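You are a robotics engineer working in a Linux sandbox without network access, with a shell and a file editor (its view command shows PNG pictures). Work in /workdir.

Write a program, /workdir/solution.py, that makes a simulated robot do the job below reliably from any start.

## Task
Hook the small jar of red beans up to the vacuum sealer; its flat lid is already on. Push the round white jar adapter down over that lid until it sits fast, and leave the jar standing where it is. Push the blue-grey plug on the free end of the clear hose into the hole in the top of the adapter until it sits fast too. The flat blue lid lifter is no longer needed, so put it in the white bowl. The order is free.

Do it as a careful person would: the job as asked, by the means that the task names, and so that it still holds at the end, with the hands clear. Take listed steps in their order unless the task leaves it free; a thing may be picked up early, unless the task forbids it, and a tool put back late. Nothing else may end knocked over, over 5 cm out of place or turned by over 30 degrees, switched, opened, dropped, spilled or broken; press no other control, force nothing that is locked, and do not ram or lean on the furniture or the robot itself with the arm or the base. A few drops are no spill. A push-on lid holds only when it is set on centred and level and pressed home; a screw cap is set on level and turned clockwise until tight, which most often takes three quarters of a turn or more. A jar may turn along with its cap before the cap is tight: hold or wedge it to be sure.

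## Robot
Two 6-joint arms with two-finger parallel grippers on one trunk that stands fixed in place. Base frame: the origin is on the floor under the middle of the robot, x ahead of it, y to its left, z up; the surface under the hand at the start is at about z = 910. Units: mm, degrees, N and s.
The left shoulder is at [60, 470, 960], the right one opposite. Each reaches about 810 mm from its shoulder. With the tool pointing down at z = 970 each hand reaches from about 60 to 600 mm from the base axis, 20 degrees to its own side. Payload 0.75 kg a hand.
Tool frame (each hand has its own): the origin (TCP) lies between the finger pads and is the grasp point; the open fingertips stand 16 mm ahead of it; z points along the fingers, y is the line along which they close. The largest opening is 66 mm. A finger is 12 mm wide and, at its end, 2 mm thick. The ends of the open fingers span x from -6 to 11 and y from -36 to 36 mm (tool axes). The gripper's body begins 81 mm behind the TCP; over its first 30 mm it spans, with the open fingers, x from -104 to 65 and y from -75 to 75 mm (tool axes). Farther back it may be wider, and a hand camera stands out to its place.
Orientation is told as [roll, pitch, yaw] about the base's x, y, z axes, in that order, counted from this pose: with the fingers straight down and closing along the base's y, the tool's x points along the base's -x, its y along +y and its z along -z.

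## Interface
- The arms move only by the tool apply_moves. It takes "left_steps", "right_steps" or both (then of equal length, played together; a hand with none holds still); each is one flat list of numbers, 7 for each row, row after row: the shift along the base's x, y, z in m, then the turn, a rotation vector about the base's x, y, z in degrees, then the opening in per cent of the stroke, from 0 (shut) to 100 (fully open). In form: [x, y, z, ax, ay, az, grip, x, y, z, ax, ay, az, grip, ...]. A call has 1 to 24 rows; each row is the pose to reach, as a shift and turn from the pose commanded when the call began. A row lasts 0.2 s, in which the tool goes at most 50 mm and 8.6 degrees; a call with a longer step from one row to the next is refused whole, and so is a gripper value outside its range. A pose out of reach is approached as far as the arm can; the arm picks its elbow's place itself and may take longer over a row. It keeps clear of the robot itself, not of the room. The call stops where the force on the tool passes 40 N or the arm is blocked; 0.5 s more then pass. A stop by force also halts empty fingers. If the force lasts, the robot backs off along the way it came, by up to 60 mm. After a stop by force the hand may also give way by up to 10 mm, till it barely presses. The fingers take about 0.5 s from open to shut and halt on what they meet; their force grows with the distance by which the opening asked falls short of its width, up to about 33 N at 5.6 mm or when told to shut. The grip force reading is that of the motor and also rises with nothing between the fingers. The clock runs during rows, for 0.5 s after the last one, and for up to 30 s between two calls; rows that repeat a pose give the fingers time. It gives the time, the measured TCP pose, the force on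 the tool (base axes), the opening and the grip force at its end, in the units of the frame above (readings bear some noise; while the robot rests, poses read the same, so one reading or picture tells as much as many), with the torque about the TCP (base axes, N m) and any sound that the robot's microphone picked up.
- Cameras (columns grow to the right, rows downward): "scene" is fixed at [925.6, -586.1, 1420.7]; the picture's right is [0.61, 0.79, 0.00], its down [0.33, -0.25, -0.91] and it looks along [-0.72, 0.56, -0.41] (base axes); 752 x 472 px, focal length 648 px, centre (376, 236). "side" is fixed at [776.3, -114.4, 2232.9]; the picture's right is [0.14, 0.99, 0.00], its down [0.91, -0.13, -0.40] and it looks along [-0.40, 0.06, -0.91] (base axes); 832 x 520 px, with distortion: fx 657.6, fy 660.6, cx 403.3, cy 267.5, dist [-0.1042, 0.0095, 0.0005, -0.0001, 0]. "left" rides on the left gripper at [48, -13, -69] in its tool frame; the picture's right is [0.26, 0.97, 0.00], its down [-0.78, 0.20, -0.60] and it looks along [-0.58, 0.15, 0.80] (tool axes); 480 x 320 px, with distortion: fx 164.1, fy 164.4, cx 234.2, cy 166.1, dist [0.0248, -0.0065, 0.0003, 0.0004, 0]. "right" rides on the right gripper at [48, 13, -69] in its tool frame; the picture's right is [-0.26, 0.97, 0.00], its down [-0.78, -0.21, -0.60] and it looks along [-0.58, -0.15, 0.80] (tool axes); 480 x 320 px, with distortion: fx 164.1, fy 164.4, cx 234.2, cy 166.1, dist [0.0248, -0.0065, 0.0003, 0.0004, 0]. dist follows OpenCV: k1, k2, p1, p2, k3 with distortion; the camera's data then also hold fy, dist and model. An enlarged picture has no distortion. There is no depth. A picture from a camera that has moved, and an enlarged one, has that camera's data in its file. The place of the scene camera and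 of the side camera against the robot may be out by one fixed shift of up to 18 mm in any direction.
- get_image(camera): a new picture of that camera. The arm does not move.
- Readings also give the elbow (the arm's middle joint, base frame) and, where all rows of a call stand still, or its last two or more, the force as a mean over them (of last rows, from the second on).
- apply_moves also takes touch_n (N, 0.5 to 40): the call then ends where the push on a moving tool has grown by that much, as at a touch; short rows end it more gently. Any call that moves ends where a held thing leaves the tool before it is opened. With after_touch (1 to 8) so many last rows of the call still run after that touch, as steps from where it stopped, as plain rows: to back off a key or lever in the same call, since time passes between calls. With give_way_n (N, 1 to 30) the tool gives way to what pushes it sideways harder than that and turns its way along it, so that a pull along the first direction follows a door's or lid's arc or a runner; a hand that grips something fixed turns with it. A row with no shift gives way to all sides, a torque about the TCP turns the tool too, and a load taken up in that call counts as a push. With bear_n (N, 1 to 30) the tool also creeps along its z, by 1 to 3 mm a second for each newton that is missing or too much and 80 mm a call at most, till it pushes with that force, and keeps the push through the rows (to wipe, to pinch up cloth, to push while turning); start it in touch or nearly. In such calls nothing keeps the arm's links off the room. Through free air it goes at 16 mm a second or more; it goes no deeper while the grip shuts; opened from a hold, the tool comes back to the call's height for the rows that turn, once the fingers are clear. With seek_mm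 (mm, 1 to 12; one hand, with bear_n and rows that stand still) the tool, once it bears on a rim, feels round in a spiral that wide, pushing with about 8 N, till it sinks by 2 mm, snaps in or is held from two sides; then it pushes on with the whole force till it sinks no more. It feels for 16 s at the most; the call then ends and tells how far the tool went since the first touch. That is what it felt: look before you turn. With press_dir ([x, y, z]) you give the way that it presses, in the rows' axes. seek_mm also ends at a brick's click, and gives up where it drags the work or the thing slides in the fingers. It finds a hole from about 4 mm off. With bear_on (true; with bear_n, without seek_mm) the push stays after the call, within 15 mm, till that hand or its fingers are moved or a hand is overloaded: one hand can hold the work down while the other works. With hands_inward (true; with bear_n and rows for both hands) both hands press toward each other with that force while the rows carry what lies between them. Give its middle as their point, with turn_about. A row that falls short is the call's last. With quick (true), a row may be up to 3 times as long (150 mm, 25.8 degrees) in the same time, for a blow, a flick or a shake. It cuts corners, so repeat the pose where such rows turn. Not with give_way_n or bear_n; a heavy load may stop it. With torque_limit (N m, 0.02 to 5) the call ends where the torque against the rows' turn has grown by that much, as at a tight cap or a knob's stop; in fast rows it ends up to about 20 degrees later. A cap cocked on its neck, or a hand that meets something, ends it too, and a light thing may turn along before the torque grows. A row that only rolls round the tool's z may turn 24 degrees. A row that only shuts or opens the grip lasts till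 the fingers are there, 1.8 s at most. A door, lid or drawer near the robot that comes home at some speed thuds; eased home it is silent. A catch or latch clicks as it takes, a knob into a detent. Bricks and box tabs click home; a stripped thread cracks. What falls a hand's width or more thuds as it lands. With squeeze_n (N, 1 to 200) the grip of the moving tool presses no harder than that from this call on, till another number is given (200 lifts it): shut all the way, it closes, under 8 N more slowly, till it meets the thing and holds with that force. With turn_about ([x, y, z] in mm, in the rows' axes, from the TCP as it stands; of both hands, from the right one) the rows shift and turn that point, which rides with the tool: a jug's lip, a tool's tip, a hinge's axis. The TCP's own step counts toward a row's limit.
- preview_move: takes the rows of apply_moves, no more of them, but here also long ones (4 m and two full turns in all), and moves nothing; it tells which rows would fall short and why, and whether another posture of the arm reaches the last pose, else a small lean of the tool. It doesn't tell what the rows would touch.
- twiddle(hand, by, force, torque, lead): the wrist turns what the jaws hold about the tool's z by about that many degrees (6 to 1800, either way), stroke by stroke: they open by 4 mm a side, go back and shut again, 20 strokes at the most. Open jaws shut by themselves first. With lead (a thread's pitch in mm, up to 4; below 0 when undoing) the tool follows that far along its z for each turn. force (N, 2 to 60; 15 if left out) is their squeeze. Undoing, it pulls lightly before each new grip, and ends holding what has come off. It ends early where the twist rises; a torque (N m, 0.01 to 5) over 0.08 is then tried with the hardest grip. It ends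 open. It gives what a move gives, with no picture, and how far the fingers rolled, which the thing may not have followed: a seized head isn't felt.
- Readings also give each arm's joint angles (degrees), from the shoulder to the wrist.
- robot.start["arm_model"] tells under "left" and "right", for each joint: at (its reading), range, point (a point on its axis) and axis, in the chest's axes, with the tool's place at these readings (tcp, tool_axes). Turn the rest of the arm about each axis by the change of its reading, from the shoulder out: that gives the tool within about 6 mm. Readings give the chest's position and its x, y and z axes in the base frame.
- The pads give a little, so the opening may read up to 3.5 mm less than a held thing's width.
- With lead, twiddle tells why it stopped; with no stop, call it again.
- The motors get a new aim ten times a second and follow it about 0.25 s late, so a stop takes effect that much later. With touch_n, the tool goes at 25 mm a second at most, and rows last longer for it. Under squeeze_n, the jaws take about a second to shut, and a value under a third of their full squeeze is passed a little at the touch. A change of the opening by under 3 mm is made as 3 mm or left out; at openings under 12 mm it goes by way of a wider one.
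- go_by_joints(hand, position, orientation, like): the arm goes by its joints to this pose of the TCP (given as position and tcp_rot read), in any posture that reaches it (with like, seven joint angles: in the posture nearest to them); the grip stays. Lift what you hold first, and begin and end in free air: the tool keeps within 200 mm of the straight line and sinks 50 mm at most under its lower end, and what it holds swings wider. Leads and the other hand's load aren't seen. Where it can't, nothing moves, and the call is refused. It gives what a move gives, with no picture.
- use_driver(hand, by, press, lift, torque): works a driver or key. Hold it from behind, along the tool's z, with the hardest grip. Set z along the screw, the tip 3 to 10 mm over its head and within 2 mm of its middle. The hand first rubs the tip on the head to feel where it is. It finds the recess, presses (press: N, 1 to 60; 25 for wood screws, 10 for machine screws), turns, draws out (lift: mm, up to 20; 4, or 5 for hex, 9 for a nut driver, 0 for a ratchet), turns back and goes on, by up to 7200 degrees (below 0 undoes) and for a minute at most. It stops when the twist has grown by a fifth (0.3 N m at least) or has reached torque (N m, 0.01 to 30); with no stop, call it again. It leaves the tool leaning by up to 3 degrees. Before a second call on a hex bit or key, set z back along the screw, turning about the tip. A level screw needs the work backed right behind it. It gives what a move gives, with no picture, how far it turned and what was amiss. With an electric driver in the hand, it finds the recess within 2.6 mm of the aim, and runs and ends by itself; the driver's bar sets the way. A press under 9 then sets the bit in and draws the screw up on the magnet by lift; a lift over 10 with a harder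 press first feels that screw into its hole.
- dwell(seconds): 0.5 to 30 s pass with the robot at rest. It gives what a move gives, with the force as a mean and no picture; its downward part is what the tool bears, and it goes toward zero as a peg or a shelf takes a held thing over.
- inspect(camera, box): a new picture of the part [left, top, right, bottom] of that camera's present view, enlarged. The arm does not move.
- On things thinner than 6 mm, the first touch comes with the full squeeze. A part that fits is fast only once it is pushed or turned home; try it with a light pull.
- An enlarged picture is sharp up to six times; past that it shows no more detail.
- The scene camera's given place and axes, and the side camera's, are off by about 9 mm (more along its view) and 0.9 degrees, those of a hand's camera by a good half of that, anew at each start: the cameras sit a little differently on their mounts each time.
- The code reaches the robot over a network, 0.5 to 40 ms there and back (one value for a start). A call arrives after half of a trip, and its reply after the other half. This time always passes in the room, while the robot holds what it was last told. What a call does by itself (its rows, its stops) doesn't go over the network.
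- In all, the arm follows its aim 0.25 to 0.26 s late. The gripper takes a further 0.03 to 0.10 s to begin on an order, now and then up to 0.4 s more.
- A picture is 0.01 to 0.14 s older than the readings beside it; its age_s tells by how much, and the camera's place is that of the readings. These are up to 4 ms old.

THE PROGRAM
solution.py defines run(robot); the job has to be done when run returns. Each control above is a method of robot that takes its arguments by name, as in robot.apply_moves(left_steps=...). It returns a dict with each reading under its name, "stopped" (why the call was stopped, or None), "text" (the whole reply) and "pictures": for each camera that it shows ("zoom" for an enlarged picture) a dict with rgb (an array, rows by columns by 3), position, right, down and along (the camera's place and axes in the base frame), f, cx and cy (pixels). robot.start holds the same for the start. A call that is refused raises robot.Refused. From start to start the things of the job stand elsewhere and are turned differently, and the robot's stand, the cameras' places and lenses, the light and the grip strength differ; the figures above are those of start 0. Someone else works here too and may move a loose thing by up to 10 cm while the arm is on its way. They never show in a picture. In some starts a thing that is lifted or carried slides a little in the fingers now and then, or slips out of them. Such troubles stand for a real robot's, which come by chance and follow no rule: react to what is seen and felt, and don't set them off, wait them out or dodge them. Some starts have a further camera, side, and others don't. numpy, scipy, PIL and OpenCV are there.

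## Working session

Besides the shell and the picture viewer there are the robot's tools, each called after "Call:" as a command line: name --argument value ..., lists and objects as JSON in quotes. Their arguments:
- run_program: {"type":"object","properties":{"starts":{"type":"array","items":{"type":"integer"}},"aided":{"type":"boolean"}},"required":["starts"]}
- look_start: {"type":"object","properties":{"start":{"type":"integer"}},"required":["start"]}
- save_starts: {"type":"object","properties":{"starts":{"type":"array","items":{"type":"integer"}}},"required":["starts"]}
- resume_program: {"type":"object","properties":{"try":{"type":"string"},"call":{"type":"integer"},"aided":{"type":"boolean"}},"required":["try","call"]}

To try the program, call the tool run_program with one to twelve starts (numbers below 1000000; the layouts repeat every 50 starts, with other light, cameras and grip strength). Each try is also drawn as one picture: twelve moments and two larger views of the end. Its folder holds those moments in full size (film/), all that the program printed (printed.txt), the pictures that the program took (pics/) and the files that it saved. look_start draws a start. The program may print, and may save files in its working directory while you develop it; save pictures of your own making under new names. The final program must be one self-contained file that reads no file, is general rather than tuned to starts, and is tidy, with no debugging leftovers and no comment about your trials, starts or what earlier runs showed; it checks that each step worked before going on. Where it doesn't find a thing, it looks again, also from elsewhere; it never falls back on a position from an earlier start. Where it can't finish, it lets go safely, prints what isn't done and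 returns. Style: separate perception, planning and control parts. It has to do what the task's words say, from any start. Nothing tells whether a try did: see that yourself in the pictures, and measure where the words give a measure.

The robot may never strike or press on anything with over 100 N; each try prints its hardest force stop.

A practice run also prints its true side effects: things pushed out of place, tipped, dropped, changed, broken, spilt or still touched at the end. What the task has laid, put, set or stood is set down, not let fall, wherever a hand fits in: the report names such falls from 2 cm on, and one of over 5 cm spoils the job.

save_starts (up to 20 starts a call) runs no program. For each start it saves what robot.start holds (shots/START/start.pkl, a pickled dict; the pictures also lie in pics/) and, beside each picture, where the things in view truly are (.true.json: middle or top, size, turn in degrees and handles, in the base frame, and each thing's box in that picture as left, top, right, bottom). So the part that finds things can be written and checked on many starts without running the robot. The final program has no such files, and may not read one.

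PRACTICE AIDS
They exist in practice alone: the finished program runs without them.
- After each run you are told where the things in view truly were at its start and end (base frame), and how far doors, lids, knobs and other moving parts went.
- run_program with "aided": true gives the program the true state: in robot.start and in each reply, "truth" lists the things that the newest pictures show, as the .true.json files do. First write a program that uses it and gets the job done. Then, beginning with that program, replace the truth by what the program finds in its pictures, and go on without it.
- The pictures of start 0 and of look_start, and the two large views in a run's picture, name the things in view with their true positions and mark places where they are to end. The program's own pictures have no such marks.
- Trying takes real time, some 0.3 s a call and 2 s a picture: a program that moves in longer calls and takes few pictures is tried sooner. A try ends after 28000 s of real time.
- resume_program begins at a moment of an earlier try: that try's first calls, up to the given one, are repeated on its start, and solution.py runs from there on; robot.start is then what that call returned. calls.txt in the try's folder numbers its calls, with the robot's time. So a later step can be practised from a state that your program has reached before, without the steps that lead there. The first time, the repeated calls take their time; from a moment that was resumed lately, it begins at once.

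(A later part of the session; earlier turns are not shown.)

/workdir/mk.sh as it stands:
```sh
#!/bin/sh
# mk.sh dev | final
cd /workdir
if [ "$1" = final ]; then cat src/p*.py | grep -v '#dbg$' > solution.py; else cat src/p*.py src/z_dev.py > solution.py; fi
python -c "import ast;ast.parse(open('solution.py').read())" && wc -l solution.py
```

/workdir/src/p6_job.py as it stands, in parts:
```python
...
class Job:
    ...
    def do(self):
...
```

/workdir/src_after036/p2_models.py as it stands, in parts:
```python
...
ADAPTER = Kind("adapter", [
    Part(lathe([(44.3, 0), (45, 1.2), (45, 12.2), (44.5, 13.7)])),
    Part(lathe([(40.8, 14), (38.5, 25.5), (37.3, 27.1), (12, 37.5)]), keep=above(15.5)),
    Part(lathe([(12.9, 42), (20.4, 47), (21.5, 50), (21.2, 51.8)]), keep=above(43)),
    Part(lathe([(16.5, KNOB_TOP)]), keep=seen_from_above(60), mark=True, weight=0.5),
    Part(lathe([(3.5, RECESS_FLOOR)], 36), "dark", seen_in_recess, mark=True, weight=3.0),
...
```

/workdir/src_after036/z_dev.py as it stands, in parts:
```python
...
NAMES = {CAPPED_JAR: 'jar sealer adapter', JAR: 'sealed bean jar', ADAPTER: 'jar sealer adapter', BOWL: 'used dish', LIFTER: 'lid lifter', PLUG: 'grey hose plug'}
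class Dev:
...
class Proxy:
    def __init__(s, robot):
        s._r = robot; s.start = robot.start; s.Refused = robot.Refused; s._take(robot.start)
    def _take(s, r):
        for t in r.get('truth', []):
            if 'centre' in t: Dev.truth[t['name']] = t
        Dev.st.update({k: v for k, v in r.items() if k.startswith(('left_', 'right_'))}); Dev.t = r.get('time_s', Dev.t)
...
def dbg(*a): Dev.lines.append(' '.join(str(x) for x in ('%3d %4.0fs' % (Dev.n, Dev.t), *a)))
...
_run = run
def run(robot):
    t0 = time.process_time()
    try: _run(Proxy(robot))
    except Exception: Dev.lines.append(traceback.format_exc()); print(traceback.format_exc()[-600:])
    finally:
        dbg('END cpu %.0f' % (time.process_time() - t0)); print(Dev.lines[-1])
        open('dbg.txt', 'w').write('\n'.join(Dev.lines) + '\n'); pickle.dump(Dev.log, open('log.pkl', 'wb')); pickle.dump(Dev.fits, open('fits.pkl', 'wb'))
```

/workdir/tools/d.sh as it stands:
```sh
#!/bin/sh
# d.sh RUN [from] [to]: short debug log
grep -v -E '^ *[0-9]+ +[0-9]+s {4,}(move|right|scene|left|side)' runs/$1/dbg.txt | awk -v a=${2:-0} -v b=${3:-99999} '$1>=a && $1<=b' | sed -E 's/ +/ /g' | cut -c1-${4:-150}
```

```bash
cd /workdir && cat src/p2_models.py && sed -n 95,112p runs/040_start403/calls.txt | cut -c1-150; sed -n 150,162p runs/040_start403/calls.txt | cut -c1-150; sed -n 80,90p runs/040_start419/calls.txt | cut -c1-150
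```

```text
# --------------------------------------------------- perception: thing models

KNOB_TOP, RECESS_FLOOR = 52.0, 46.7
HOLE = Pose([0, 0, RECESS_FLOOR])
FINGERTIP = np.array([5.5, 0.0, 16.0])


def above(height):
    return lambda points, eye: points[:, 2] > height


def below(height):
    return lambda points, eye: points[:, 2] < height


def seen_from_above(height):
    return lambda points, eye: np.full(len(points), eye[2] > height)


def seen_in_recess(points, eye):
    """Whether a point on the floor of the adapter's recess shows over the rim."""
    at_rim = points + (eye - points) * (KNOB_TOP - RECESS_FLOOR) / max(eye[2] - RECESS_FLOOR, 1e-3)
    return np.hypot(at_rim[:, 0], at_rim[:, 1]) < 15.5


def fingers(opening):
    wedge = np.concatenate([box([0.5, 10.5], [0, 2], [16]), box([-14, 17.3], [3.3, 16.7], [-20])])
    return [Part((wedge + [0, opening / 2, 0]) * [1, side, 1], "dark", above(-15)) for side in (-1, 1)]


def finger_solids(opening):
    solid = np.concatenate([box([0.5, 10.5], [0, 2], [16]), box([-22, 20], [4, 22], [-35]),
                            box([-29, 28], [6, 26], [-55])])
    return [(solid + [0, opening / 2, 0]) * [1, side, 1] for side in (-1, 1)]


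class Kind:
    """What is known of one of the job's things: its shape, how it rests and its colour."""

    def __init__(self, name, model, radius, rest, least_support, rolls=(), colour=None, blob=0.0):
        self.name, self.model, self.radius, self.rest = name, model, radius, rest
        self.least_support, self.rolls, self.long = least_support, rolls, bool(rolls)
        self.colour, self.blob = colour, blob
        self.corners = np.concatenate([part.corners for part in model])
        self.middle = (self.corners.min(0) + self.corners.max(0)) / 2

    def placed(self, middle, axes):
        """The pose with these axes in which the thing's middle is at this point."""
        return Pose(middle - axes @ self.middle, axes)

    def resting(self, point):
        """The poses in which the thing may rest on the table at this point."""
        turns = [lying(heading) @ about_z(roll) for roll in self.rolls for heading in range(0, 360, 12)]
        return [self.grounded(self.placed(point, axes)) for axes in turns or [np.eye(3)]]

    def grounded(self, pose, floor=TABLE):
        """The pose raised or lowered until the thing rests on a floor at this height."""
        bottom = pose.at(self.corners)[:, 2].min() if self.long else pose.at(self.middle)[2] - self.rest
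        return pose.moved((floor - bottom) * UP)

    def strayed(self, pose, other):
        """Whether the thing lies quite differently in these two poses."""
        return norm(pose.at(self.middle) - other.at(self.middle)) > 32 or angle_between(pose.axis, other.axis) > 20

    def around(self, pose, angle):
        """The pose and, for a long thing, those up to this angle from it, on any side and either way round."""
        if not (self.long and angle):
            return [pose]
        return [self.placed(pose.at(self.middle), about_z(way + heading) @ pose.R @ about_z(roll))
                for way in (0, 180) for roll in self.rolls for heading in sorted(range(-angle, angle + 1, 12), key=abs)]


ADAPTER = Kind("adapter", [
    Part(lathe([(44.3, 0), (45, 1.2), (45, 12.2), (44.5, 13.7)])),
    Part(lathe([(40.8, 14), (38.5, 25.5), (37.3, 27.1), (12, 37.5)]), keep=above(15.5)),
    Part(lathe([(12.9, 42), (20.4, 47), (21.5, 50), (21.2, 51.8)]), keep=above(43)),
    Part(lathe([(16.5, KNOB_TOP)]), keep=seen_from_above(60), mark=True, weight=0.5),
    Part(lathe([(3.5, RECESS_FLOOR)], 36), "dark", seen_in_recess, mark=True, weight=3.0),
], radius=45, rest=26, least_support=0.4)

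JAR = Kind("jar", [
    Part(lathe([(33.4, -2.7), (33.4, -1), (32.4, 0)])),
    Part(lathe([(28.9, 0)]), mark=True, weight=0.3),
], radius=41, rest=123, least_support=0.5, colour=redness, blob=18)

CAPPED_JAR = Kind("jar with the adapter", ADAPTER.model, radius=45, rest=134, least_support=0.45,
                  colour=redness, blob=18)

BOWL = Kind("bowl", [
    Part(lathe([(34.4, 0), (34.4, 6)])),
    Part(lathe([(38.4, 8), (51.2, 18), (61.7, 30), (69.3, 44), (73.4, 58), (74.5, 67), (74, 68)]), keep=above(9)),
    Part(lathe([(73, 68)]), mark=True, weight=0.5),
], radius=75, rest=34, least_support=0.5)

LIFTER = Kind("lid lifter", [
    Part(loft([(4, 10.3, -59), (5.5, 11.8, -56.5), (5.5, 11.6, 33), (4, 10.5, 35)], squareness=4.7) + [5.5, 0, 0],
         "blue"),
    Part(box([0, 3.2], [-16, 16], [34.2, 56]), "blue"),
    Part(box([0, 16], [-16, 16], [55.4, 59]), "blue",
         lambda points, eye: (points[:, 0] < 14) | (np.abs(points[:, 1]) > 13)),
    Part(box([16, 17.2], [-12, 12], [49, 58]), "on blue",
         lambda points, eye: np.full(len(points), eye[0] > 40), mark=True),
], radius=61, rest=8, least_support=0.55, rolls=(0, 90, 180, 270), colour=blueness, blob=20)

PLUG = Kind("plug", [
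    Part(lathe([(2.3, 0), (2.7, 8.1)], 24), "blue", below(7)),
    Part(lathe([(4.8, 8.1), (4.8, 13)], 24), "blue", below(12)),
    Part(np.concatenate([lathe([(4.8, 13)], 16),
                         loft([(6.1, 8.5, 14.9), (6.1, 8.5, 37.3), (5, 7.4, 39)], squareness=3.7)]),
         "blue", lambda points, eye: np.hypot(points[:, 0], points[:, 1]) > 5.2),
], radius=22, rest=6, least_support=0.45, rolls=(0, 90), colour=blueness, blob=7)


# ---------------------------------------------- perception: where to look closer

WORK_AREA = np.array([[210.0, -460.0], [680.0, 480.0]])
CELL = 4.0


def likely_places(view, kind, area, count=3):
    """Points of the table within area ([low, high] corners) where the view suggests this thing."""
    xs, ys = (np.arange(low, high, CELL) for low, high in area.T)
    height = TABLE + (min(kind.rest, 22) if kind.colour else kind.rest)
    grid = np.stack(np.meshgrid(xs, ys, [height], indexing="ij"), -1)[:, :, 0]
    seen = view.shows(view.project(grid)) & (view.depth(grid) > 30)
    if not seen.any():
        return []
    score = (colour_score if kind.colour else outline_score)(view, kind, grid, seen)
    score[~seen] = 0
    places = []
    while len(places) < count and score.max() > 0.05:
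        places.append(grid[np.unravel_index(score.argmax(), score.shape)])
        score[np.linalg.norm(grid - places[-1], axis=-1) < max(kind.radius, 35)] = 0
    return places


def colour_score(view, kind, grid, seen):
    """How much more of the thing's colour a patch of its size has than every side of it."""
    colour = view.sample(kind.colour(view.light), view.project(grid))
    colour[~seen] = np.median(colour[seen])
    patch = cv2.GaussianBlur(colour, (0, 0), 0.7 * kind.blob / CELL)
    step = (1.5 * kind.radius + 5) / CELL
    around = [cv2.warpAffine(patch, np.array([[1, 0, step * np.cos(a)], [0, 1, step * np.sin(a)]]),
                             patch.shape[::-1], borderMode=cv2.BORDER_REFLECT)
              for a in np.arange(12) * np.pi / 6]
    return patch - np.sort(around, axis=0)[-1 if kind is PLUG else -3]


def outline_score(view, kind, grid, seen):
    """Edge evidence for the thing's outline at every point, worked out tile by tile."""
    score = np.zeros(grid.shape[:2])
    tile = int(np.clip(np.median(view.depth(grid[seen])) / 8 / CELL, 12, 40))
    for i in range(0, grid.shape[0], tile):
        for j in range(0, grid.shape[1], tile):
            part = np.s_[i:i + tile, j:j + tile]
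            if seen[part].any():
                points = grid[part][seen[part]]
                pose = kind.resting(points.mean(0))[0]
                rated = [rate_shifts(view, kind.model, pose, points - points.mean(0) + rise * UP, 3)
                         for rise in (-20, 0, 20)]
                score[part][seen[part]] = np.max(rated, axis=0)
    return score


def lifter_shows_in(view, bowl):
    """Whether a fair share of the inside of the bowl at this pose is strongly blue."""
    disc = np.concatenate([lathe([(radius, 35)], radius) for radius in range(6, 55, 6)])
    pixels = view.project(bowl.at(disc))[None]
    blue = view.sample(blueness(view.light), pixels)[view.shows(pixels)]
    dbg('blue share', np.percentile(blue, [25, 50, 80, 90, 95]).round(2).tolist() if len(blue) else None)  #dbg
    return len(blue) > 100 and np.percentile(blue, 92) - np.percentile(blue, 25) > 0.4
95 136.5 s apply_moves
96 136.5 s get_image
97 140.9 s apply_moves
98 142.2 s apply_moves
99 146.8 s apply_moves
100 146.8 s inspect
101 150.0 s apply_moves
102 150.9 s apply_moves
103 150.9 s inspect
104 152.4 s apply_moves
105 157.2 s apply_moves
106 157.2 s inspect
107 158.0 s inspect
108 158.3 s inspect
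109 158.4 s inspect
110 158.8 s inspect
111 158.9 s inspect
112 161.4 s inspect
150 251.6 s apply_moves
151 252.5 s apply_moves
152 253.4 s apply_moves
153 253.4 s inspect
154 254.5 s apply_moves
155 255.4 s apply_moves
156 256.3 s apply_moves
157 256.3 s inspect
158 258.1 s apply_moves
159 262.4 s apply_moves
160 262.4 s inspect
161 263.2 s inspect
162 263.5 s inspect
80 162.4 s apply_moves
81 163.8 s apply_moves
82 166.1 s apply_moves
83 167.7 s apply_moves
84 169.4 s apply_moves
85 170.6 s apply_moves
86 175.9 s apply_moves
87 176.7 s apply_moves
88 176.7 s inspect
89 177.6 s inspect
90 177.9 s inspect
```

```bash
cd /workdir && cat src/p3_eyes.py; tools/d.sh 040_start403 60 175 170 | head -70
```

```text
# --------------------------------------------------------- perception: cameras

class Camera:
    """One of the robot's cameras. A hand's camera rides on that arm's tool."""

    def __init__(self, link, name):
        self.link, self.name, self.on_hand = link, name, name in SHOULDERS
        self.lens = link.first_pictures[name]
        self.size = np.array(self.lens["rgb"].shape[1::-1])
        self.mount = self.carrier().inverse() * View.of(self.lens).pose
        self.correction, self.best_support = Pose(), 0.6

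    def carrier(self):
        return self.link.tool(self.name) if self.on_hand else Pose()

    def pose(self):
        return self.carrier() * self.correction * self.mount

    def raw_pixels(self, points):
        local = self.pose().inverse().at(points)
        plane = np.clip(local[:, :2] / np.maximum(local[:, 2:], 1.0), -1.6, 1.6)
        k1, k2 = self.lens.get("dist", (0, 0))[:2]
        square = np.sum(plane ** 2, axis=1, keepdims=True)
        return self.lens["f"] * plane * (1 + k1 * square + k2 * square ** 2) + [self.lens["cx"], self.lens["cy"]]

    def enlarge(self, centre, half):
        centre = np.clip(centre, half, self.size - half)
        frame = [int(round(value)) for value in (*(centre - half), *(centre + half))]
        view = View.of(self.link.call("inspect", camera=self.name, box=frame)["pictures"]["zoom"])
        if self.on_hand:
            view.pose = self.carrier() * self.correction * self.link.reading(self.name).inverse() * view.pose
        return view

    def without_fingers(self, view):
        if self.on_hand:
            for solid in finger_solids(self.link.opening(self.name)):
                view.cover(self.carrier().at(solid), 4)
        return view

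    def overview(self):
        return self.without_fingers(self.enlarge(self.size / 2, self.size / 2))

    def zoom(self, points, margin):
        """An enlarged view of these points and margin mm round them, or None if they are out of sight."""
        middle = self.pose().inverse().at(points.mean(0))
        pixels = self.raw_pixels(points)
        low, high = pixels.min(0), pixels.max(0)
        if middle[2] < 20 or np.any(high < 0) or np.any(low > self.size):
            return None
        spare = margin * self.lens["f"] * norm(middle) / middle[2] ** 2
        low, high = np.maximum(low - spare, 0), np.minimum(high + spare, self.size)
        share = np.clip(np.max((high - low) / self.size), 1 / 6, 1)
        return self.without_fingers(self.enlarge((low + high) / 2, share * self.size / 2))

    def calibrate(self):
        """Finds how the camera sits on its mount from the look of the open fingers, until that is well known."""
        if self.best_support < 0.87:
            model, nominal = fingers(self.link.opening(self.name)), self.carrier() * self.correction
            view = self.enlarge(self.size / 2, self.size * 0.28)
            fit = locate(view, model, [nominal], [10, 10, 12, 0.4, 0.4, 0.4], 15, 18, tries=14)
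            keep_fit(self, view, 'fingers', model, fit)  #dbg
            if fit.support > self.best_support + 0.03:
                self.correction, self.best_support = fit.pose.inverse() * nominal, fit.support
            dbg('mount', self.name, (fit.pose.inverse() * nominal).p, 'sup %.2f' % fit.support)  #dbg

    def fit(self, view, kind, priors, doubt, tilt=4.0):
        """The thing's fit within about `doubt` mm of one of the priors, or None if it is not there."""
        if view is None:
            return None
        spin = 15.0 if kind.long else 0.01
        rise, deep = (min(doubt, 13), min(doubt, 24)) if self.on_hand else (doubt, 2 * doubt)
        fit = locate(view, kind.model, priors, [doubt, doubt, rise, tilt, tilt, spin], doubt, deep,
                     tries=14 + min(len(priors), 20) if self.on_hand and doubt > 12 else 5 + len(priors) // 10)
        keep_fit(self, view, kind.name, kind.model, fit)  #dbg
        return fit if fit.support > kind.least_support and fit.seen > 0.15 else None

    def measure(self, kind, priors, doubt, tilt=4.0):
        view = self.zoom(np.concatenate([prior.at(kind.corners) for prior in priors]), doubt + 5)
        return self.fit(view, kind, priors, doubt, 2 * tilt if kind.long else tilt)

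    def search(self, kind, known):
        """Fits of the thing anywhere on the table, the best first; `known` things are passed over."""
        view = self.overview()
        for other, pose in known.items():
            if other is not kind:
                view.cover(pose.at(other.corners), int(8 * view.f / max(view.depth(pose.p), 100)))
        fits = []
        for place in likely_places(view, kind, WORK_AREA, 4):
            fit = self.measure(kind, kind.resting(place), 35, 4 if self.on_hand else 1.5)
            if fit and fit.seen > 0.6:
                fits.append(fit)
                if fit.support > kind.least_support + 0.18:
                    break
        return sorted(fits, key=lambda fit: -fit.support)


# ------------------------------------------ perception: a held thing at its seat

class Seat:
    """Where a held thing goes on its base thing, and how deep it then sits.

    It is lined up within `tolerance` at each of the heights `stages`, then lowered through the heights
    `entry`, from which it may stray by `slack`."""

    def __init__(self, kind, base, point, depth, stages, entry, tolerance, slack):
        self.kind, self.base, self.frame, self.depth = kind, base, Pose(point), depth
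        self.stages, self.entry, self.tolerance, self.slack = stages, entry, tolerance, slack

    def home(self, base_pose):
        """The pose of the thing once it is in."""
        return Pose(base_pose.at(self.frame.p) - self.depth * UP)


SEATS = {
    ADAPTER: Seat(ADAPTER, JAR, [0, 0, 0], 16.0, stages=(62, 24, 6), entry=(0, -2, -5, -9, -13, -17),
                  tolerance=0.8, slack=4.5),
    PLUG: Seat(PLUG, CAPPED_JAR, HOLE.p, 7.7, stages=(35, 14, 5), entry=(0, -1.5), tolerance=0.7, slack=1.4),
}


def near_side(adapter, view):
    """Corners of the part of the adapter that hides what goes into its hole."""
    toward = unit(flat(adapter.inverse().at(view.pose.p)))
    ring = lathe([(21, RECESS_FLOOR), (21, KNOB_TOP), (30, 20)])
    return adapter.at(ring[ring @ toward > np.where(ring[:, 2] > RECESS_FLOOR, 16, 0)])


MODEL_SPREAD = np.diag([0.06, 0.06, 1.4, 0.2, 0.2, 0.2])


class Sighting:
    """A thing's pose in its seat's frame, with its covariance and the line of sight along which it was seen."""

    def __init__(self, pose, spread, sight=np.zeros(3)):
        self.pose, self.spread, self.sight = pose, spread, sight

    def blurred(self, share):
        """The same, unsure of the distance by this share of it."""
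        along = np.append(share * self.sight, np.zeros(3))
        return Sighting(self.pose, self.spread + np.outer(along, along), self.sight)

    def crosses(self, other):
        """Whether the two were seen from clearly different sides and agree."""
        apart = self.pose.p - other.pose.p
        spread = sum(sighting.blurred(0.02).spread[:3, :3] for sighting in (self, other)) + np.eye(3)
        return 15 < angle_between(self.sight, other.sight) < 165 and apart @ np.linalg.solve(spread, apart) < 12


class Witness:
    """A camera that watches a held thing come to its seat; it is at rest unless it rides with that thing."""

    def __init__(self, camera, seat, base_pose, rides):
        self.camera, self.seat, self.rides = camera, seat, rides
        self.base, self.known = Fit(base_pose), False
        self.overshoot = np.zeros(3)

    def report(self, gaps, doubt, fingers_at):
        """A sighting or None. `gaps` are the poses expected, `fingers_at` the fingers' solids in the thing's frame."""
        kind, base = self.seat.kind, self.seat.base
        gaps = [gap.moved(self.overshoot) for gap in gaps]
        expected = self.base.pose * self.seat.frame * gaps[0]
        base_doubt = min(doubt, 8) if self.known else 30
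        view = self.camera.zoom(np.concatenate([expected.at(kind.corners), self.base.pose.at(base.corners)]),
                                max(doubt, base_doubt) + 4)
        if view is None:
            return None
        if not self._fit_base(view.copy(), expected, base_doubt, fingers_at):
            return None
        seat = self.base.pose * self.seat.frame
        expected = seat * gaps[0]
        for solid in fingers_at if doubt < 6 else ():
            if view.depth(expected.at(solid[:4].mean(0))) < view.depth(expected.at(GRIPS[kind].point)) - 2:
                view.cover(expected.at(solid))
        if kind is PLUG:
            view.cover(near_side(self.base.pose, view), 1)
        fit = self.camera.fit(view, kind, [seat * gap for gap in gaps], doubt, tilt=2 + doubt / 3)
        if fit is None:
            return None
        return Sighting(seat.inverse() * fit.pose, fit.spread + self.base.spread + MODEL_SPREAD,
                        (fit.pose.at(kind.middle) - view.pose.p) @ seat.R)

    def learn(self, sighting, gap):
        """Notes by how much it misjudges the distance, given the gap found together with another witness."""
        along = unit(sighting.sight)
        self.overshoot = along * ((sighting.pose.p - gap.p) @ along)

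    def rectified(self, sighting):
        return Sighting(sighting.pose.moved(-self.overshoot), sighting.spread, sighting.sight)

    def _fit_base(self, view, expected, doubt, fingers_at):
        """Tells whether the base is placed. A camera at rest keeps its last good fit while the base is hidden."""
        if self.known:
            for solid in (self.seat.kind.corners, *fingers_at):
                view.cover(expected.at(solid))
        fit = self.camera.fit(view, self.seat.base, [self.base.pose], doubt, 4 if self.camera.on_hand else 1)
        if fit and (fit.seen > 0.75 or self.rides or not self.known):
            self.base, self.known = fit, True
        return bool(fit) if self.rides else self.known


def fuse(sightings):
    """The pose on which the sightings agree; one that is far off counts little."""
    first = sightings[0].pose
    gaps = [np.append(each.pose.p - first.p, turn_vector(each.pose.R @ first.R.T)) for each in sightings]
    sharpness = [np.linalg.inv(each.spread) for each in sightings]
    weights = np.ones(len(sightings))
    for _ in range(8):
        mean = np.linalg.solve(sum(w * s for w, s in zip(weights, sharpness)),
                               sum(w * s @ gap for w, s, gap in zip(weights, sharpness, gaps)))
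        weights = [1 / (1 + (gap - mean) @ s @ (gap - mean) / 10) for s, gap in zip(sharpness, gaps)]
    return first.moved(mean[:3], mean[3:])
 62 99s GAP [-1.2 0.2 7.1] ax [-0.7 -0.4] true [-1.7 1.2 7.7] tilt 0 F [-12.3, 5.5, -10.6] op 40.6
 67 103s GAP [ 0. -0.4 4.6] ax [-0. 0.6] true [0. 0.7 3.7] tilt 1 F [15.1, -10.8, 7.2] op 40.6
 76 110s GAP [ 0.5 -0.3 -14.9] ax [-0.3 -0.4] true [ 1.1 0.2 -15.3] tilt 0 F [11.3, -6.2, 14.4] op 40.6
 79 114s adapter released ja[424 199 971] t0 ad[ 424 199 1042] t0 pl[492 289 916] t90 li[417 -91 919] t0 bo[ 407 -236 944] t0
 82 118s press look adapter [ 423.1 203. 1041.4] err [-0.9 4. -0.6] tilt 1.2 sup 0.76 seen 1.00
 86 122s press look adapter [ 422.6 202.3 1041.7] err [-1.4 3.3 -0.3] tilt 0.8 sup 0.75 seen 0.86
 90 128s bear 4 [ 424.5 200.6 1081.1] [-6.3, 4.0, -2.3] snaps 0 None 
 91 130s bear 8 [ 424.4 200.8 1081. ] [13.7, -8.8, 25.4] snaps 0 None 
 92 131s ease [ 1.8 -1.3 0. ] [-6.8, 5.5, 7.2]
 93 133s >> heard: snap
 93 133s bear 12 [ 424.7 200.6 1081. ] [0.0, 1.1, 24.7] snaps 1 None 
 96 136s adapter pressed ad[ 424 199 1044] t0
 97 141s travel miss 7 mm 1 deg
 97 141s take lid lifter right final True cost 2.9 [ 52. 46. 54. -16. 80. 41.]
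 99 147s travel miss 4 mm 1 deg
100 147s standoff 110 lid lifter [ 417.7 -103.3 914.4] err [ 0.7 -12.3 -4.6] head 13 pitch 1 roll 4 sup 0.89 seen 1.00
104 152s NOT WHERE PLANNED
105 157s travel miss 9 mm 1 deg
107 157s glimpse bowl [ 416.1 -223.2 944. ] err [ 9.1 12.8 0. ] tilt 0.7 
109 157s glimpse jar with the adapter [ 441.7 207.2 1044. ] err [17.7 8.2 0. ] tilt 0.4 
113 157s glimpse plug [511.7 293.8 916.2] err [19.7 4.8 0.2] head -82 pitch -0 roll 1 
114 168s travel miss 6 mm 1 deg
117 169s WIDE bowl 0.6530787289573285
118 169s slant right [-0.3 -4.6 0. ]
118 169s check right bowl [ 409.2 -242. 937.9] err [ 2.2 -6. -6.1] tilt 1.3 sup 0.61 seen 0.94
119 175s travel miss 10 mm 2 deg
120 178s travel miss 6 mm 1 deg
122 180s slant left [ 2.8 -1.4 0. ]
122 180s check left jar with the adapter [ 423.6 201.2 1043.3] err [-0.4 2.2 -0.7] tilt 0.1 sup 0.73 seen 0.94
123 185s travel miss 3 mm 1 deg
124 188s travel miss 6 mm 0 deg
126 194s travel miss 4 mm 1 deg
127 194s FIND lid lifter
128 202s travel miss 4 mm 1 deg
133 213s travel miss 8 mm 1 deg
136 220s travel miss 4 mm 1 deg
137 220s check right lid lifter [ 372.7 -171.6 906.5] err [ 1.7 -7.6 -12.5] head 16 pitch -7 roll -176 sup 0.78 seen 1.00
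138 226s travel miss 2 mm 0 deg
139 230s travel miss 4 mm 1 deg
141 230s check left plug [491.7 291.2 914.1] err [-0.3 2.2 -1.9] head -79 pitch -2 roll 2 sup 0.94 seen 1.00
142 240s travel miss 2 mm 0 deg
142 240s take lid lifter right final True cost 5.7 [41. 37. 70. 4. 82. 25.]
144 246s travel miss 9 mm 1 deg
146 246s standoff 110 lid lifter [ 371.4 -171.7 920.9] err [ 0.4 -7.7 1.9] head 15 pitch -1 roll 0 sup 0.80 seen 1.00
149 250s standoff 45 lid lifter [ 371. -172.5 921.5] err [ 0. -8.5 2.5] head 15 pitch 1 roll 1 sup 0.91 seen 1.00
153 253s standoff 16 lid lifter [ 371. -172.9 921.5] err [-0. -8.9 2.5] head 15 pitch 1 roll 2 sup 0.68 seen 1.00
158 258s NOT WHERE PLANNED
159 262s travel miss 6 mm 1 deg
161 262s glimpse bowl [ 409. -214.3 944. ] err [ 9. 12.7 0. ] tilt 0.7 
163 262s glimpse jar with the adapter [ 441.6 207.3 1044. ] err [17.6 8.3 0. ] tilt 0.4 
168 262s glimpse plug [512. 293.2 916.2] err [20. 4.2 0.2] head -82 pitch -0 roll 1 
169 277s travel miss 4 mm 1 deg
172 278s WIDE bowl 0.6367266653349323
172 278s slant right [-0.2 -4.3 0. ]
172 278s check right bowl [ 401.7 -233.3 936.4] err [ 1.7 -6.3 -7.6] tilt 0.2 sup 0.64 seen 0.87
173 283s travel miss 2 mm 0 deg
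174 286s travel miss 6 mm 1 deg
175 286s slant left [ 2.8 -1.5 0. ]
175 286s check left jar with the adapter [ 423.9 201.1 1043.1] err [-0.1 2.1 -0.9] tilt 0.1 sup 0.72 seen 0.93
```

```bash
cd /workdir && python - <<'EOF'
s = open('src/z_dev.py').read()
s = s.replace("""        s._r = robot; s.start = robot.start; s.Refused = robot.Refused; s._take(robot.start)
""", """        s._r = robot; s.start = dict(robot.start); s.Refused = robot.Refused; s._take(robot.start)
        if s.start.get('time_s', 0) > 1:
            s.start['pictures'] = {}
            for cam in ('scene', 'side', 'left', 'right'):
                try: r = robot.get_image(camera=cam)
                except robot.Refused: continue
                s.start['pictures'].update(r['pictures']); s._take(r)
                s.start.update({k: v for k, v in r.items() if k != 'pictures'})
            dbg('RESUMED', list(s.start['pictures']), sorted(k for k in s.start if k.startswith('left')))
""")
s = s.replace("""    try: _run(Proxy(robot))
""", """    try:
        job = Job(Proxy(robot))
        if Dev.truth.get(NAMES[ADAPTER], {'centre': [0, 0, 0]})['centre'][2] > 1000:
            job.done.add(ADAPTER); job.link.snaps = 1
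        job.do()
""")
open('src/z_dev.py', 'w').write(s)
EOF
./mk.sh dev
```

```text
2075 solution.py
```

Call:
resume_program --try "040_start403" --call 105 --aided true

```text
start 403: the program ran to its end; ended at 454 s after 192 calls; force stops 0; side effects: none; picture: runs/041_start403/film.png
truly, at the start (base frame, mm): sealed bean jar middle [424.0, 199.0, 971.0], turned -118.0 degrees; jar sealer adapter middle [430.0, 9.0, 936.0], turned 173.0 degrees; lid lifter middle [417.0, -91.0, 919.0], turned 8.0 degrees; used dish top [407.0, -236.0, 918.0], turned 166.0 degrees; sealed bean jar lid middle [424.0, 199.0, 1032.0], turned 172.0 degrees; grey hose plug middle [492.0, 289.0, 916.0], turned -78.0 degrees; used dish middle [407.0, -236.0, 944.0], turned 166.0 degrees; spare jar lid middle [595.0, -435.0, 912.0], turned -50.0 degrees; clear hose middle [659.0, 240.0, 956.0]; empty pint jar middle [640.0, -650.0, 971.0], turned -80.0 degrees; top right unit drawer middle [507.0, -505.0, 781.0], slid to 0.0 (shut 0.0, open 475.0)
truly, at the end (base frame, mm): sealed bean jar middle [424.0, 198.0, 971.0], turned -118.0 degrees; jar sealer adapter middle [424.0, 198.0, 1044.0], turned 169.0 degrees; lid lifter middle [406.0, -233.0, 957.0], turned 10.0 degrees; used dish top [407.0, -236.0, 918.0], turned 166.0 degrees; grey hose plug middle [424.0, 199.0, 1077.0], turned 74.0 degrees; used dish middle [407.0, -236.0, 944.0], turned 166.0 degrees; spare jar lid middle [595.0, -435.0, 912.0], turned -50.0 degrees; clear hose middle [612.0, 221.0, 1067.0]; empty pint jar middle [640.0, -650.0, 971.0], turned -80.0 degrees; kitchen scale tare button middle [514.0, 775.0, 929.0], slid to -0.0 (shut 0.0, open 2.0); top right unit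 drawer middle [507.0, -505.0, 781.0], slid to 0.0 (shut 0.0, open 475.0); bent used jar lid middle [575.0, -728.0, 914.0], turned 110.0 degrees
truly, parts that move: top right unit drawer slides from 0 (shut) to 475 (open) mm: 0 at the start, 0 to 0 on the way, 0 at the end; kitchen scale tare button slides from 0 (shut) to 2 (open) mm: -0 at the start, -0 to -0 on the way, -0 at the end; sealer lid turns from 0 (shut) to 100 (open) degrees: -0 at the start, -0 to -0 on the way, -0 at the end; vacuum button slides from 0 (shut) to 2 (open) mm: -0 at the start, -0 to -0 on the way, -0 at the end; seal button slides from 0 (shut) to 2 (open) mm: -0 at the start, -0 to -0 on the way, -0 at the end; right middle cupboard door turns from 0 (shut) to 108 (open) degrees: 0 at the start, 0 to 0 on the way, 0 at the end; sealer lock lever turns from 0 (shut) to 75 (open) degrees: 0 at the start, 0 to 0 on the way, 0 at the end; second right unit drawer slides from 0 (shut) to 475 (open) mm: 0 at the start, 0 to 0 on the way, 0 at the end
188  454s END cpu 65
```

```bash
cd /workdir && cut -c1-200 runs/041_start403/dbg.txt | head -70
```

```text
  0  157s RESUMED ['scene', 'side', 'left', 'right'] ['left_elbow', 'left_finger_force', 'left_ft_force', 'left_joint angles', 'left_opening', 'left_position', 'left_tcp_rot', 'left_wrist_torque']
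  2  160s mount left [4.7 2.6 3.1] sup 0.92
  4  161s mount right [-0.8 -0.7  5.4] sup 0.81
  6  161s glimpse bowl [ 416.1 -223.2  944. ] err [ 9.1 12.8  0. ] tilt 0.7 
  8  161s glimpse jar with the adapter [ 441.8  207.1 1044. ] err [17.8  8.1  0. ] tilt 0.4 
 12  161s glimpse plug [512.4 292.6 916.2] err [20.4  3.6  0.2] head -82 pitch -0 roll 1 
 13  175s travel miss 6 mm 0 deg
 14  175s mount right [-0.3 -0.2  6.2] sup 0.82
 16  175s slant right [-0.1 -3.1  0. ]
 16  175s check right bowl [ 407.4 -244.5  935.9] err [ 0.4 -8.5 -8.1] tilt 0.0 sup 0.63 seen 0.76
 17  180s travel miss 2 mm 1 deg
 18  184s travel miss 4 mm 0 deg
 20  184s slant left [ 3.1 -0.9  0. ]
 20  184s check left jar with the adapter [ 423.8  202.4 1043.3] err [-0.2  3.4 -0.7] tilt 0.0 sup 0.67 seen 0.89
 20  184s FIND lid lifter
 21  189s travel miss 6 mm 1 deg
 26  202s travel miss 5 mm 1 deg
 27  202s mount right [-0.6 -0.3  6.2] sup 0.89
 29  202s check right lid lifter [ 374.1 -176.3  910.8] err [  3.1 -12.3  -8.2] head 14 pitch -1 roll -2 sup 0.82 seen 1.00
 30  213s travel miss 4 mm 1 deg
 31  217s travel miss 2 mm 1 deg
 33  217s check left plug [489.9 293.  915.4] err [-2.1  4.  -0.6] head -78 pitch -5 roll 10 sup 0.94 seen 1.00
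 34  225s travel miss 1 mm 0 deg
 34  225s slide right [12.2 68.9  0. ] [ 68.  16. 110. -56.  56.  59.]
 37  233s travel miss 7 mm 2 deg
 40  235s standoff 110 lid lifter [ 387.7 -183.7  914.3] err [ 16.7 -19.7  -4.7] head 11 pitch -0 roll -3 sup 0.83 seen 0.93
 42  239s standoff 45 lid lifter [ 383.4 -181.4  921.6] err [ 12.4 -17.4   2.6] head 11 pitch 3 roll -1 sup 0.92 seen 0.58
 46  242s standoff 16 lid lifter [ 383.5 -181.3  921.2] err [ 12.5 -17.3   2.2] head 11 pitch 2 roll -1 sup 0.88 seen 0.59
 49  247s bear 3 [ 331.7 -182.   939.4] [-3.5, 0.2, 9.6] snaps 1 None ja[424 199 971] t0 ad[ 424  199 1044] t0 pl[492 289 916] t90 li[ 372 -164  919] t0 bo[ 407 -236  944] t0
 50  251s dragged [12.2 68.9  0. ] [ 347.3 -117.6  939.2] [-3.3, -15.2, 8.2] li[388 -99 919] t0
 53  258s travel miss 8 mm 2 deg
 55  259s check right lid lifter [ 388.4 -109.8  909.3] err [  2.4 -10.8  -9.7] head 14 pitch 0 roll -0 sup 0.93 seen 0.96
 55  259s take lid lifter right final True cost 3.5 [ 54.  40.  64. -16.  76.  43.]
 57  269s travel miss 5 mm 1 deg
 59  270s standoff 110 lid lifter [ 388.  -112.7  914.1] err [  2.  -13.7  -4.9] head 14 pitch 1 roll 6 sup 0.89 seen 1.00
 62  274s standoff 45 lid lifter [ 388.7 -112.   916.4] err [  2.7 -13.   -2.6] head 14 pitch -0 roll 2 sup 0.87 seen 1.00
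 66  277s standoff 16 lid lifter [ 388.8 -111.8  917.8] err [  2.8 -12.8  -1.2] head 13 pitch -1 roll 4 sup 0.81 seen 0.89
 69  281s bear 2 [ 389.7 -107.5  931.9] [-0.6, 3.3, 10.4] snaps 1 None li[386 -99 919] t0
 69  281s miss [-0.6 -0.1  0.9]
 70  283s width 23.9
 72  287s travel miss 3 mm 1 deg
 72  287s carried lid lifter [34. 17. 77. -3. 78. 21.]
 74  288s bowl bowl [ 404.7 -243.5  940.3] err [-2.3 -7.5 -3.7] tilt 2.5 sup 0.70 seen 0.44
 76  290s bowl bowl [ 406.7 -242.1  941. ] err [-0.3 -6.1 -3. ] tilt 4.3 sup 0.69 seen 0.41
 77  290s hold lid lifter [ 4.9  0.  17.1] moved [-0.6 -0.4  0.7] turned [-9.1  0.4  1.1] sup 0.93 seen 0.67
 82  295s lowered li[ 406 -233  957] t9
 85  299s released 
 86  301s travel miss 6 mm 1 deg
 89  303s WIDE bowl 0.6279356525227815
 89  303s slant right [ 0.8 -3.4  0. ]
 89  303s check right bowl [ 405.8 -239.2  935.1] err [-1.2 -3.2 -8.9] tilt 1.0 sup 0.63 seen 1.00
 90  303s blue share [-0.09, -0.04, 0.64, 0.77, 0.8]
 91  310s travel miss 5 mm 0 deg
 91  310s take plug left final False cost 0.5 [-11.  29.  88. -34.  56. -95.]
 94  319s travel miss 9 mm 2 deg
 97  321s standoff 110 plug [495.5 288.6 920.5] err [ 3.5 -0.4  4.5] head -79 pitch -5 roll 6 sup 0.98 seen 1.00
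 99  324s standoff 45 plug [494.7 286.9 920.6] err [ 2.7 -2.1  4.6] head -80 pitch -10 roll -2 sup 0.84 seen 1.00
103  327s standoff 16 plug [493.9 286.4 920.1] err [ 1.9 -2.6  4.1] head -81 pitch -12 roll -3 sup 0.84 seen 1.00
107  333s bear 2 [496.9 290.3 928.3] [4.1, 1.9, 8.6] snaps 1 None pl[493 289 916] t90
107  333s miss [-1.2  3.6  1.8]
108  334s width 16.1
111  338s travel miss 2 mm 0 deg
112  338s hold plug [ 5.7  0.  15.1] moved [ 0.6  0.3 -0.3] turned [ 1.4 -1.7  1.5] sup 0.71 seen 0.59
116  342s lowered pl[546 309 916] t89
119  346s released pl[547 306 916] t90
121  354s travel miss 4 mm 5 deg
123  356s check left plug [545.1 310.6 914.7] err [-1.9  4.6 -1.3] head -101 pitch -2 roll -0 sup 0.95 seen 1.00
123  356s take plug left final True cost 1.0 [-19.  45.  55.   0.  80. -98.]
126  366s travel miss 3 mm 3 deg
130  369s standoff 110 plug [548.2 307.7 915.9] err [ 1.2  1.7 -0.1] head -102 pitch -1 roll -1 sup 0.98 seen 1.00
```

View /workdir/runs/041_start403/film.png

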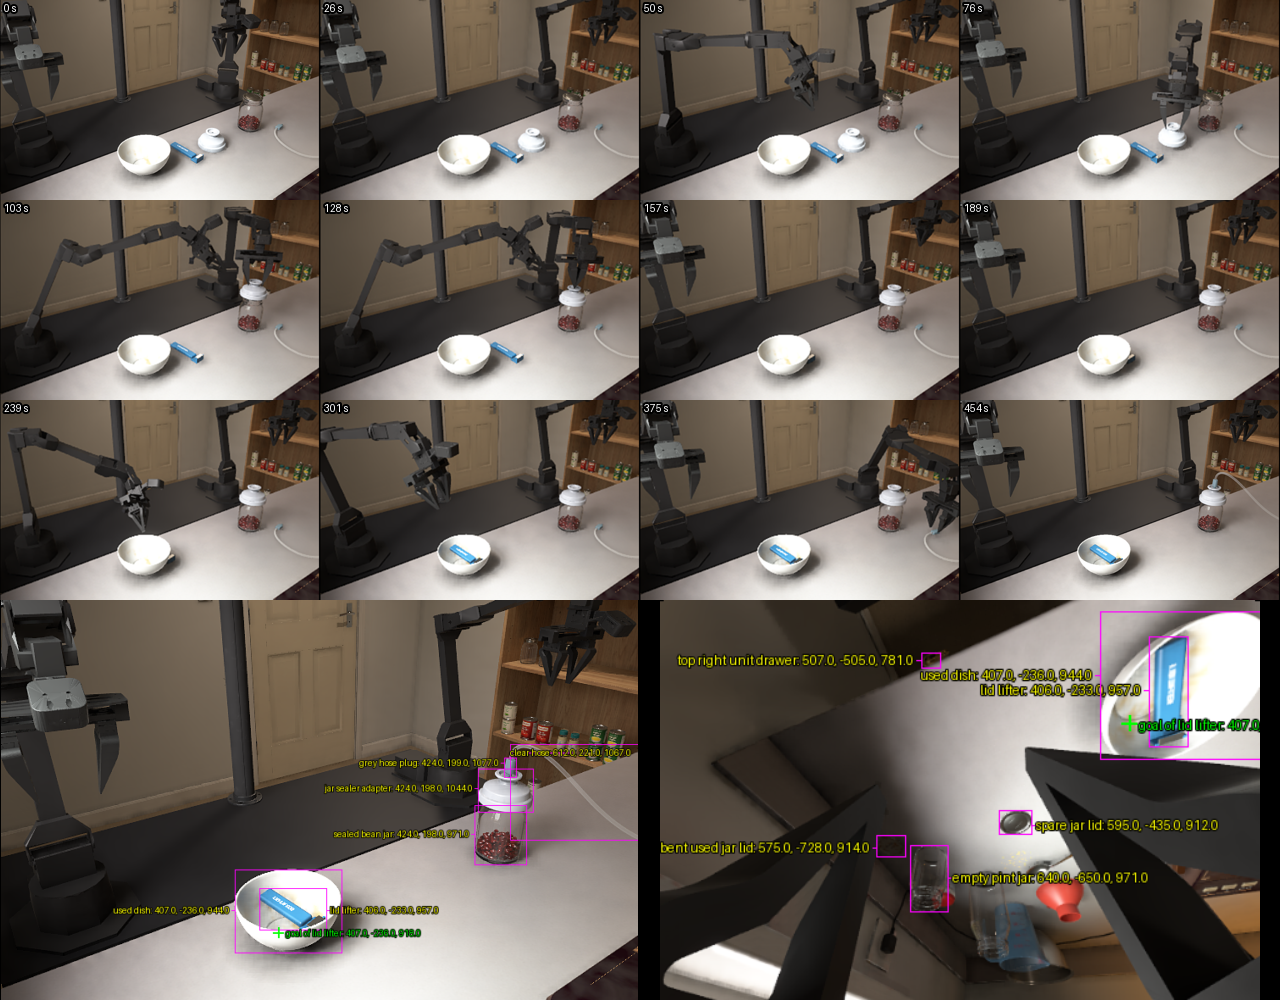

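Call:
resume_program --try "040_start403" --call 159 --aided true

```text
start 403: the program ran to its end; ended at 1507 s after 605 calls; force stops 1, the hardest at 40 N; side effects: none; picture: runs/042_start403/film.png
truly, at the start (base frame, mm): sealed bean jar middle [424.0, 199.0, 971.0], turned -118.0 degrees; jar sealer adapter middle [430.0, 9.0, 936.0], turned 173.0 degrees; lid lifter middle [417.0, -91.0, 919.0], turned 8.0 degrees; used dish top [407.0, -236.0, 918.0], turned 166.0 degrees; sealed bean jar lid middle [424.0, 199.0, 1032.0], turned 172.0 degrees; grey hose plug middle [492.0, 289.0, 916.0], turned -78.0 degrees; used dish middle [407.0, -236.0, 944.0], turned 166.0 degrees; spare jar lid middle [595.0, -435.0, 912.0], turned -50.0 degrees; clear hose middle [659.0, 240.0, 956.0]; empty pint jar middle [640.0, -650.0, 971.0], turned -80.0 degrees; top right unit drawer middle [507.0, -505.0, 781.0], slid to 0.0 (shut 0.0, open 475.0)
truly, at the end (base frame, mm): sealed bean jar middle [424.0, 199.0, 971.0], turned -118.0 degrees; jar sealer adapter middle [424.0, 199.0, 1044.0], turned 169.0 degrees; lid lifter middle [371.0, -164.0, 919.0], turned 10.0 degrees; used dish top [400.0, -227.0, 918.0], turned 163.0 degrees; grey hose plug middle [424.0, 199.0, 1077.0], turned 73.0 degrees; used dish middle [400.0, -227.0, 944.0], turned 163.0 degrees; spare jar lid middle [595.0, -435.0, 912.0], turned -50.0 degrees; clear hose middle [612.0, 222.0, 1067.0]; empty pint jar middle [640.0, -650.0, 971.0], turned -80.0 degrees; top right unit drawer middle [507.0, -505.0, 781.0], slid to 0.0 (shut 0.0, open 475.0); kitchen scale tare button middle [514.0, 775.0, 929.0], slid to -0.0 (shut 0.0, open 2.0); bent used jar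 lid middle [575.0, -728.0, 914.0], turned 110.0 degrees
truly, parts that move: top right unit drawer slides from 0 (shut) to 475 (open) mm: 0 at the start, 0 to 0 on the way, 0 at the end; kitchen scale tare button slides from 0 (shut) to 2 (open) mm: -0 at the start, -0 to -0 on the way, -0 at the end; sealer lid turns from 0 (shut) to 100 (open) degrees: -0 at the start, -0 to -0 on the way, -0 at the end; sealer lock lever turns from 0 (shut) to 75 (open) degrees: 0 at the start, 0 to 0 on the way, -0 at the end; vacuum button slides from 0 (shut) to 2 (open) mm: -0 at the start, -0 to -0 on the way, -0 at the end; dehydrator timer dial turns from 0 (shut) to 270 (open) degrees: 0 at the start, 0 to 0 on the way, 0 at the end
Trouble: the lid lifter was not found
Trouble: the lid lifter was not found
Trouble: the lid lifter was not found
Trouble: the lid lifter was not found
Trouble: the lid lifter was not found
Trouble: the lid lifter was not found
Trouble: the lid lifter was not found
Trouble: the lid lifter was not found
Trouble: the left arm was stopped in row 2 (left hand): the force on the tool passed its limit at 40 N (the readings are from after the stop); the commanded pose is now the measured one
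Not done: the lid lifter is not in its place
601 1507s END cpu 572
```

Call:
resume_program --try "040_start419" --call 86 --aided true

```text
start 419: the program ran to its end; ended at 904 s after 418 calls; force stops 0; side effects: none; picture: runs/043_start419/film.png
truly, at the start (base frame, mm): sealed bean jar middle [393.0, 193.0, 971.0], turned 3.0 degrees; jar sealer adapter middle [412.0, 37.0, 936.0], turned 77.0 degrees; lid lifter middle [467.0, -90.0, 919.0], turned -169.0 degrees; used dish top [474.0, -261.0, 918.0], turned -28.0 degrees; sealed bean jar lid middle [393.0, 193.0, 1032.0], turned -67.0 degrees; used dish middle [474.0, -261.0, 944.0], turned -28.0 degrees; grey hose plug middle [492.0, 289.0, 916.0], turned -78.0 degrees
truly, at the end (base frame, mm): sealed bean jar middle [392.0, 193.0, 971.0], turned 3.0 degrees; jar sealer adapter middle [392.0, 193.0, 1044.0], turned 77.0 degrees; lid lifter middle [476.0, -261.0, 956.0], turned -178.0 degrees; used dish top [475.0, -261.0, 918.0], turned -28.0 degrees; grey hose plug middle [392.0, 194.0, 1077.0], turned 72.0 degrees; sealed bean jar lid middle [392.0, 193.0, 1032.0], turned -66.0 degrees; used dish middle [475.0, -261.0, 944.0], turned -28.0 degrees; spare jar lid middle [595.0, -435.0, 912.0], turned -50.0 degrees; clear hose middle [594.0, 222.0, 1069.0]; empty pint jar middle [640.0, -650.0, 971.0], turned -80.0 degrees; kitchen scale tare button middle [514.0, 775.0, 929.0], slid to -0.0 (shut 0.0, open 2.0); top right unit drawer middle [507.0, -505.0, 781.0], slid to 0.0 (shut 0.0, open 475.0); bent used jar lid middle [575.0, -728.0, 914.0], turned 110.0 degrees
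truly, parts that move: kitchen scale tare button slides from 0 (shut) to 2 (open) mm: -0 at the start, -0 to -0 on the way, -0 at the end; top right unit drawer slides from 0 (shut) to 475 (open) mm: 0 at the start, 0 to 0 on the way, 0 at the end; sealer lock lever turns from 0 (shut) to 75 (open) degrees: 0 at the start, 0 to 0 on the way, -0 at the end; sealer lid turns from 0 (shut) to 100 (open) degrees: -0 at the start, -0 to -0 on the way, -0 at the end; stop button slides from 0 (shut) to 2 (open) mm: -0 at the start, -0 to -0 on the way, -0 at the end; seal button slides from 0 (shut) to 2 (open) mm: -0 at the start, -0 to -0 on the way, -0 at the end; vacuum button slides from 0 (shut) to 2 (open) mm: -0 at the start, -0 to -0 on the way, -0 at the end; right middle cupboard door turns from 0 (shut) to 108 (open) degrees: 0 at the start, 0 to 0 on the way, 0 at the end
Trouble: the right arm was stopped in row 5 (right hand): the held thing left the tool; the commanded pose is now the measured one
Trouble: the right arm was stopped in row 5 (right hand): the held thing left the tool; the commanded pose is now the measured one
414  904s END cpu 207
```

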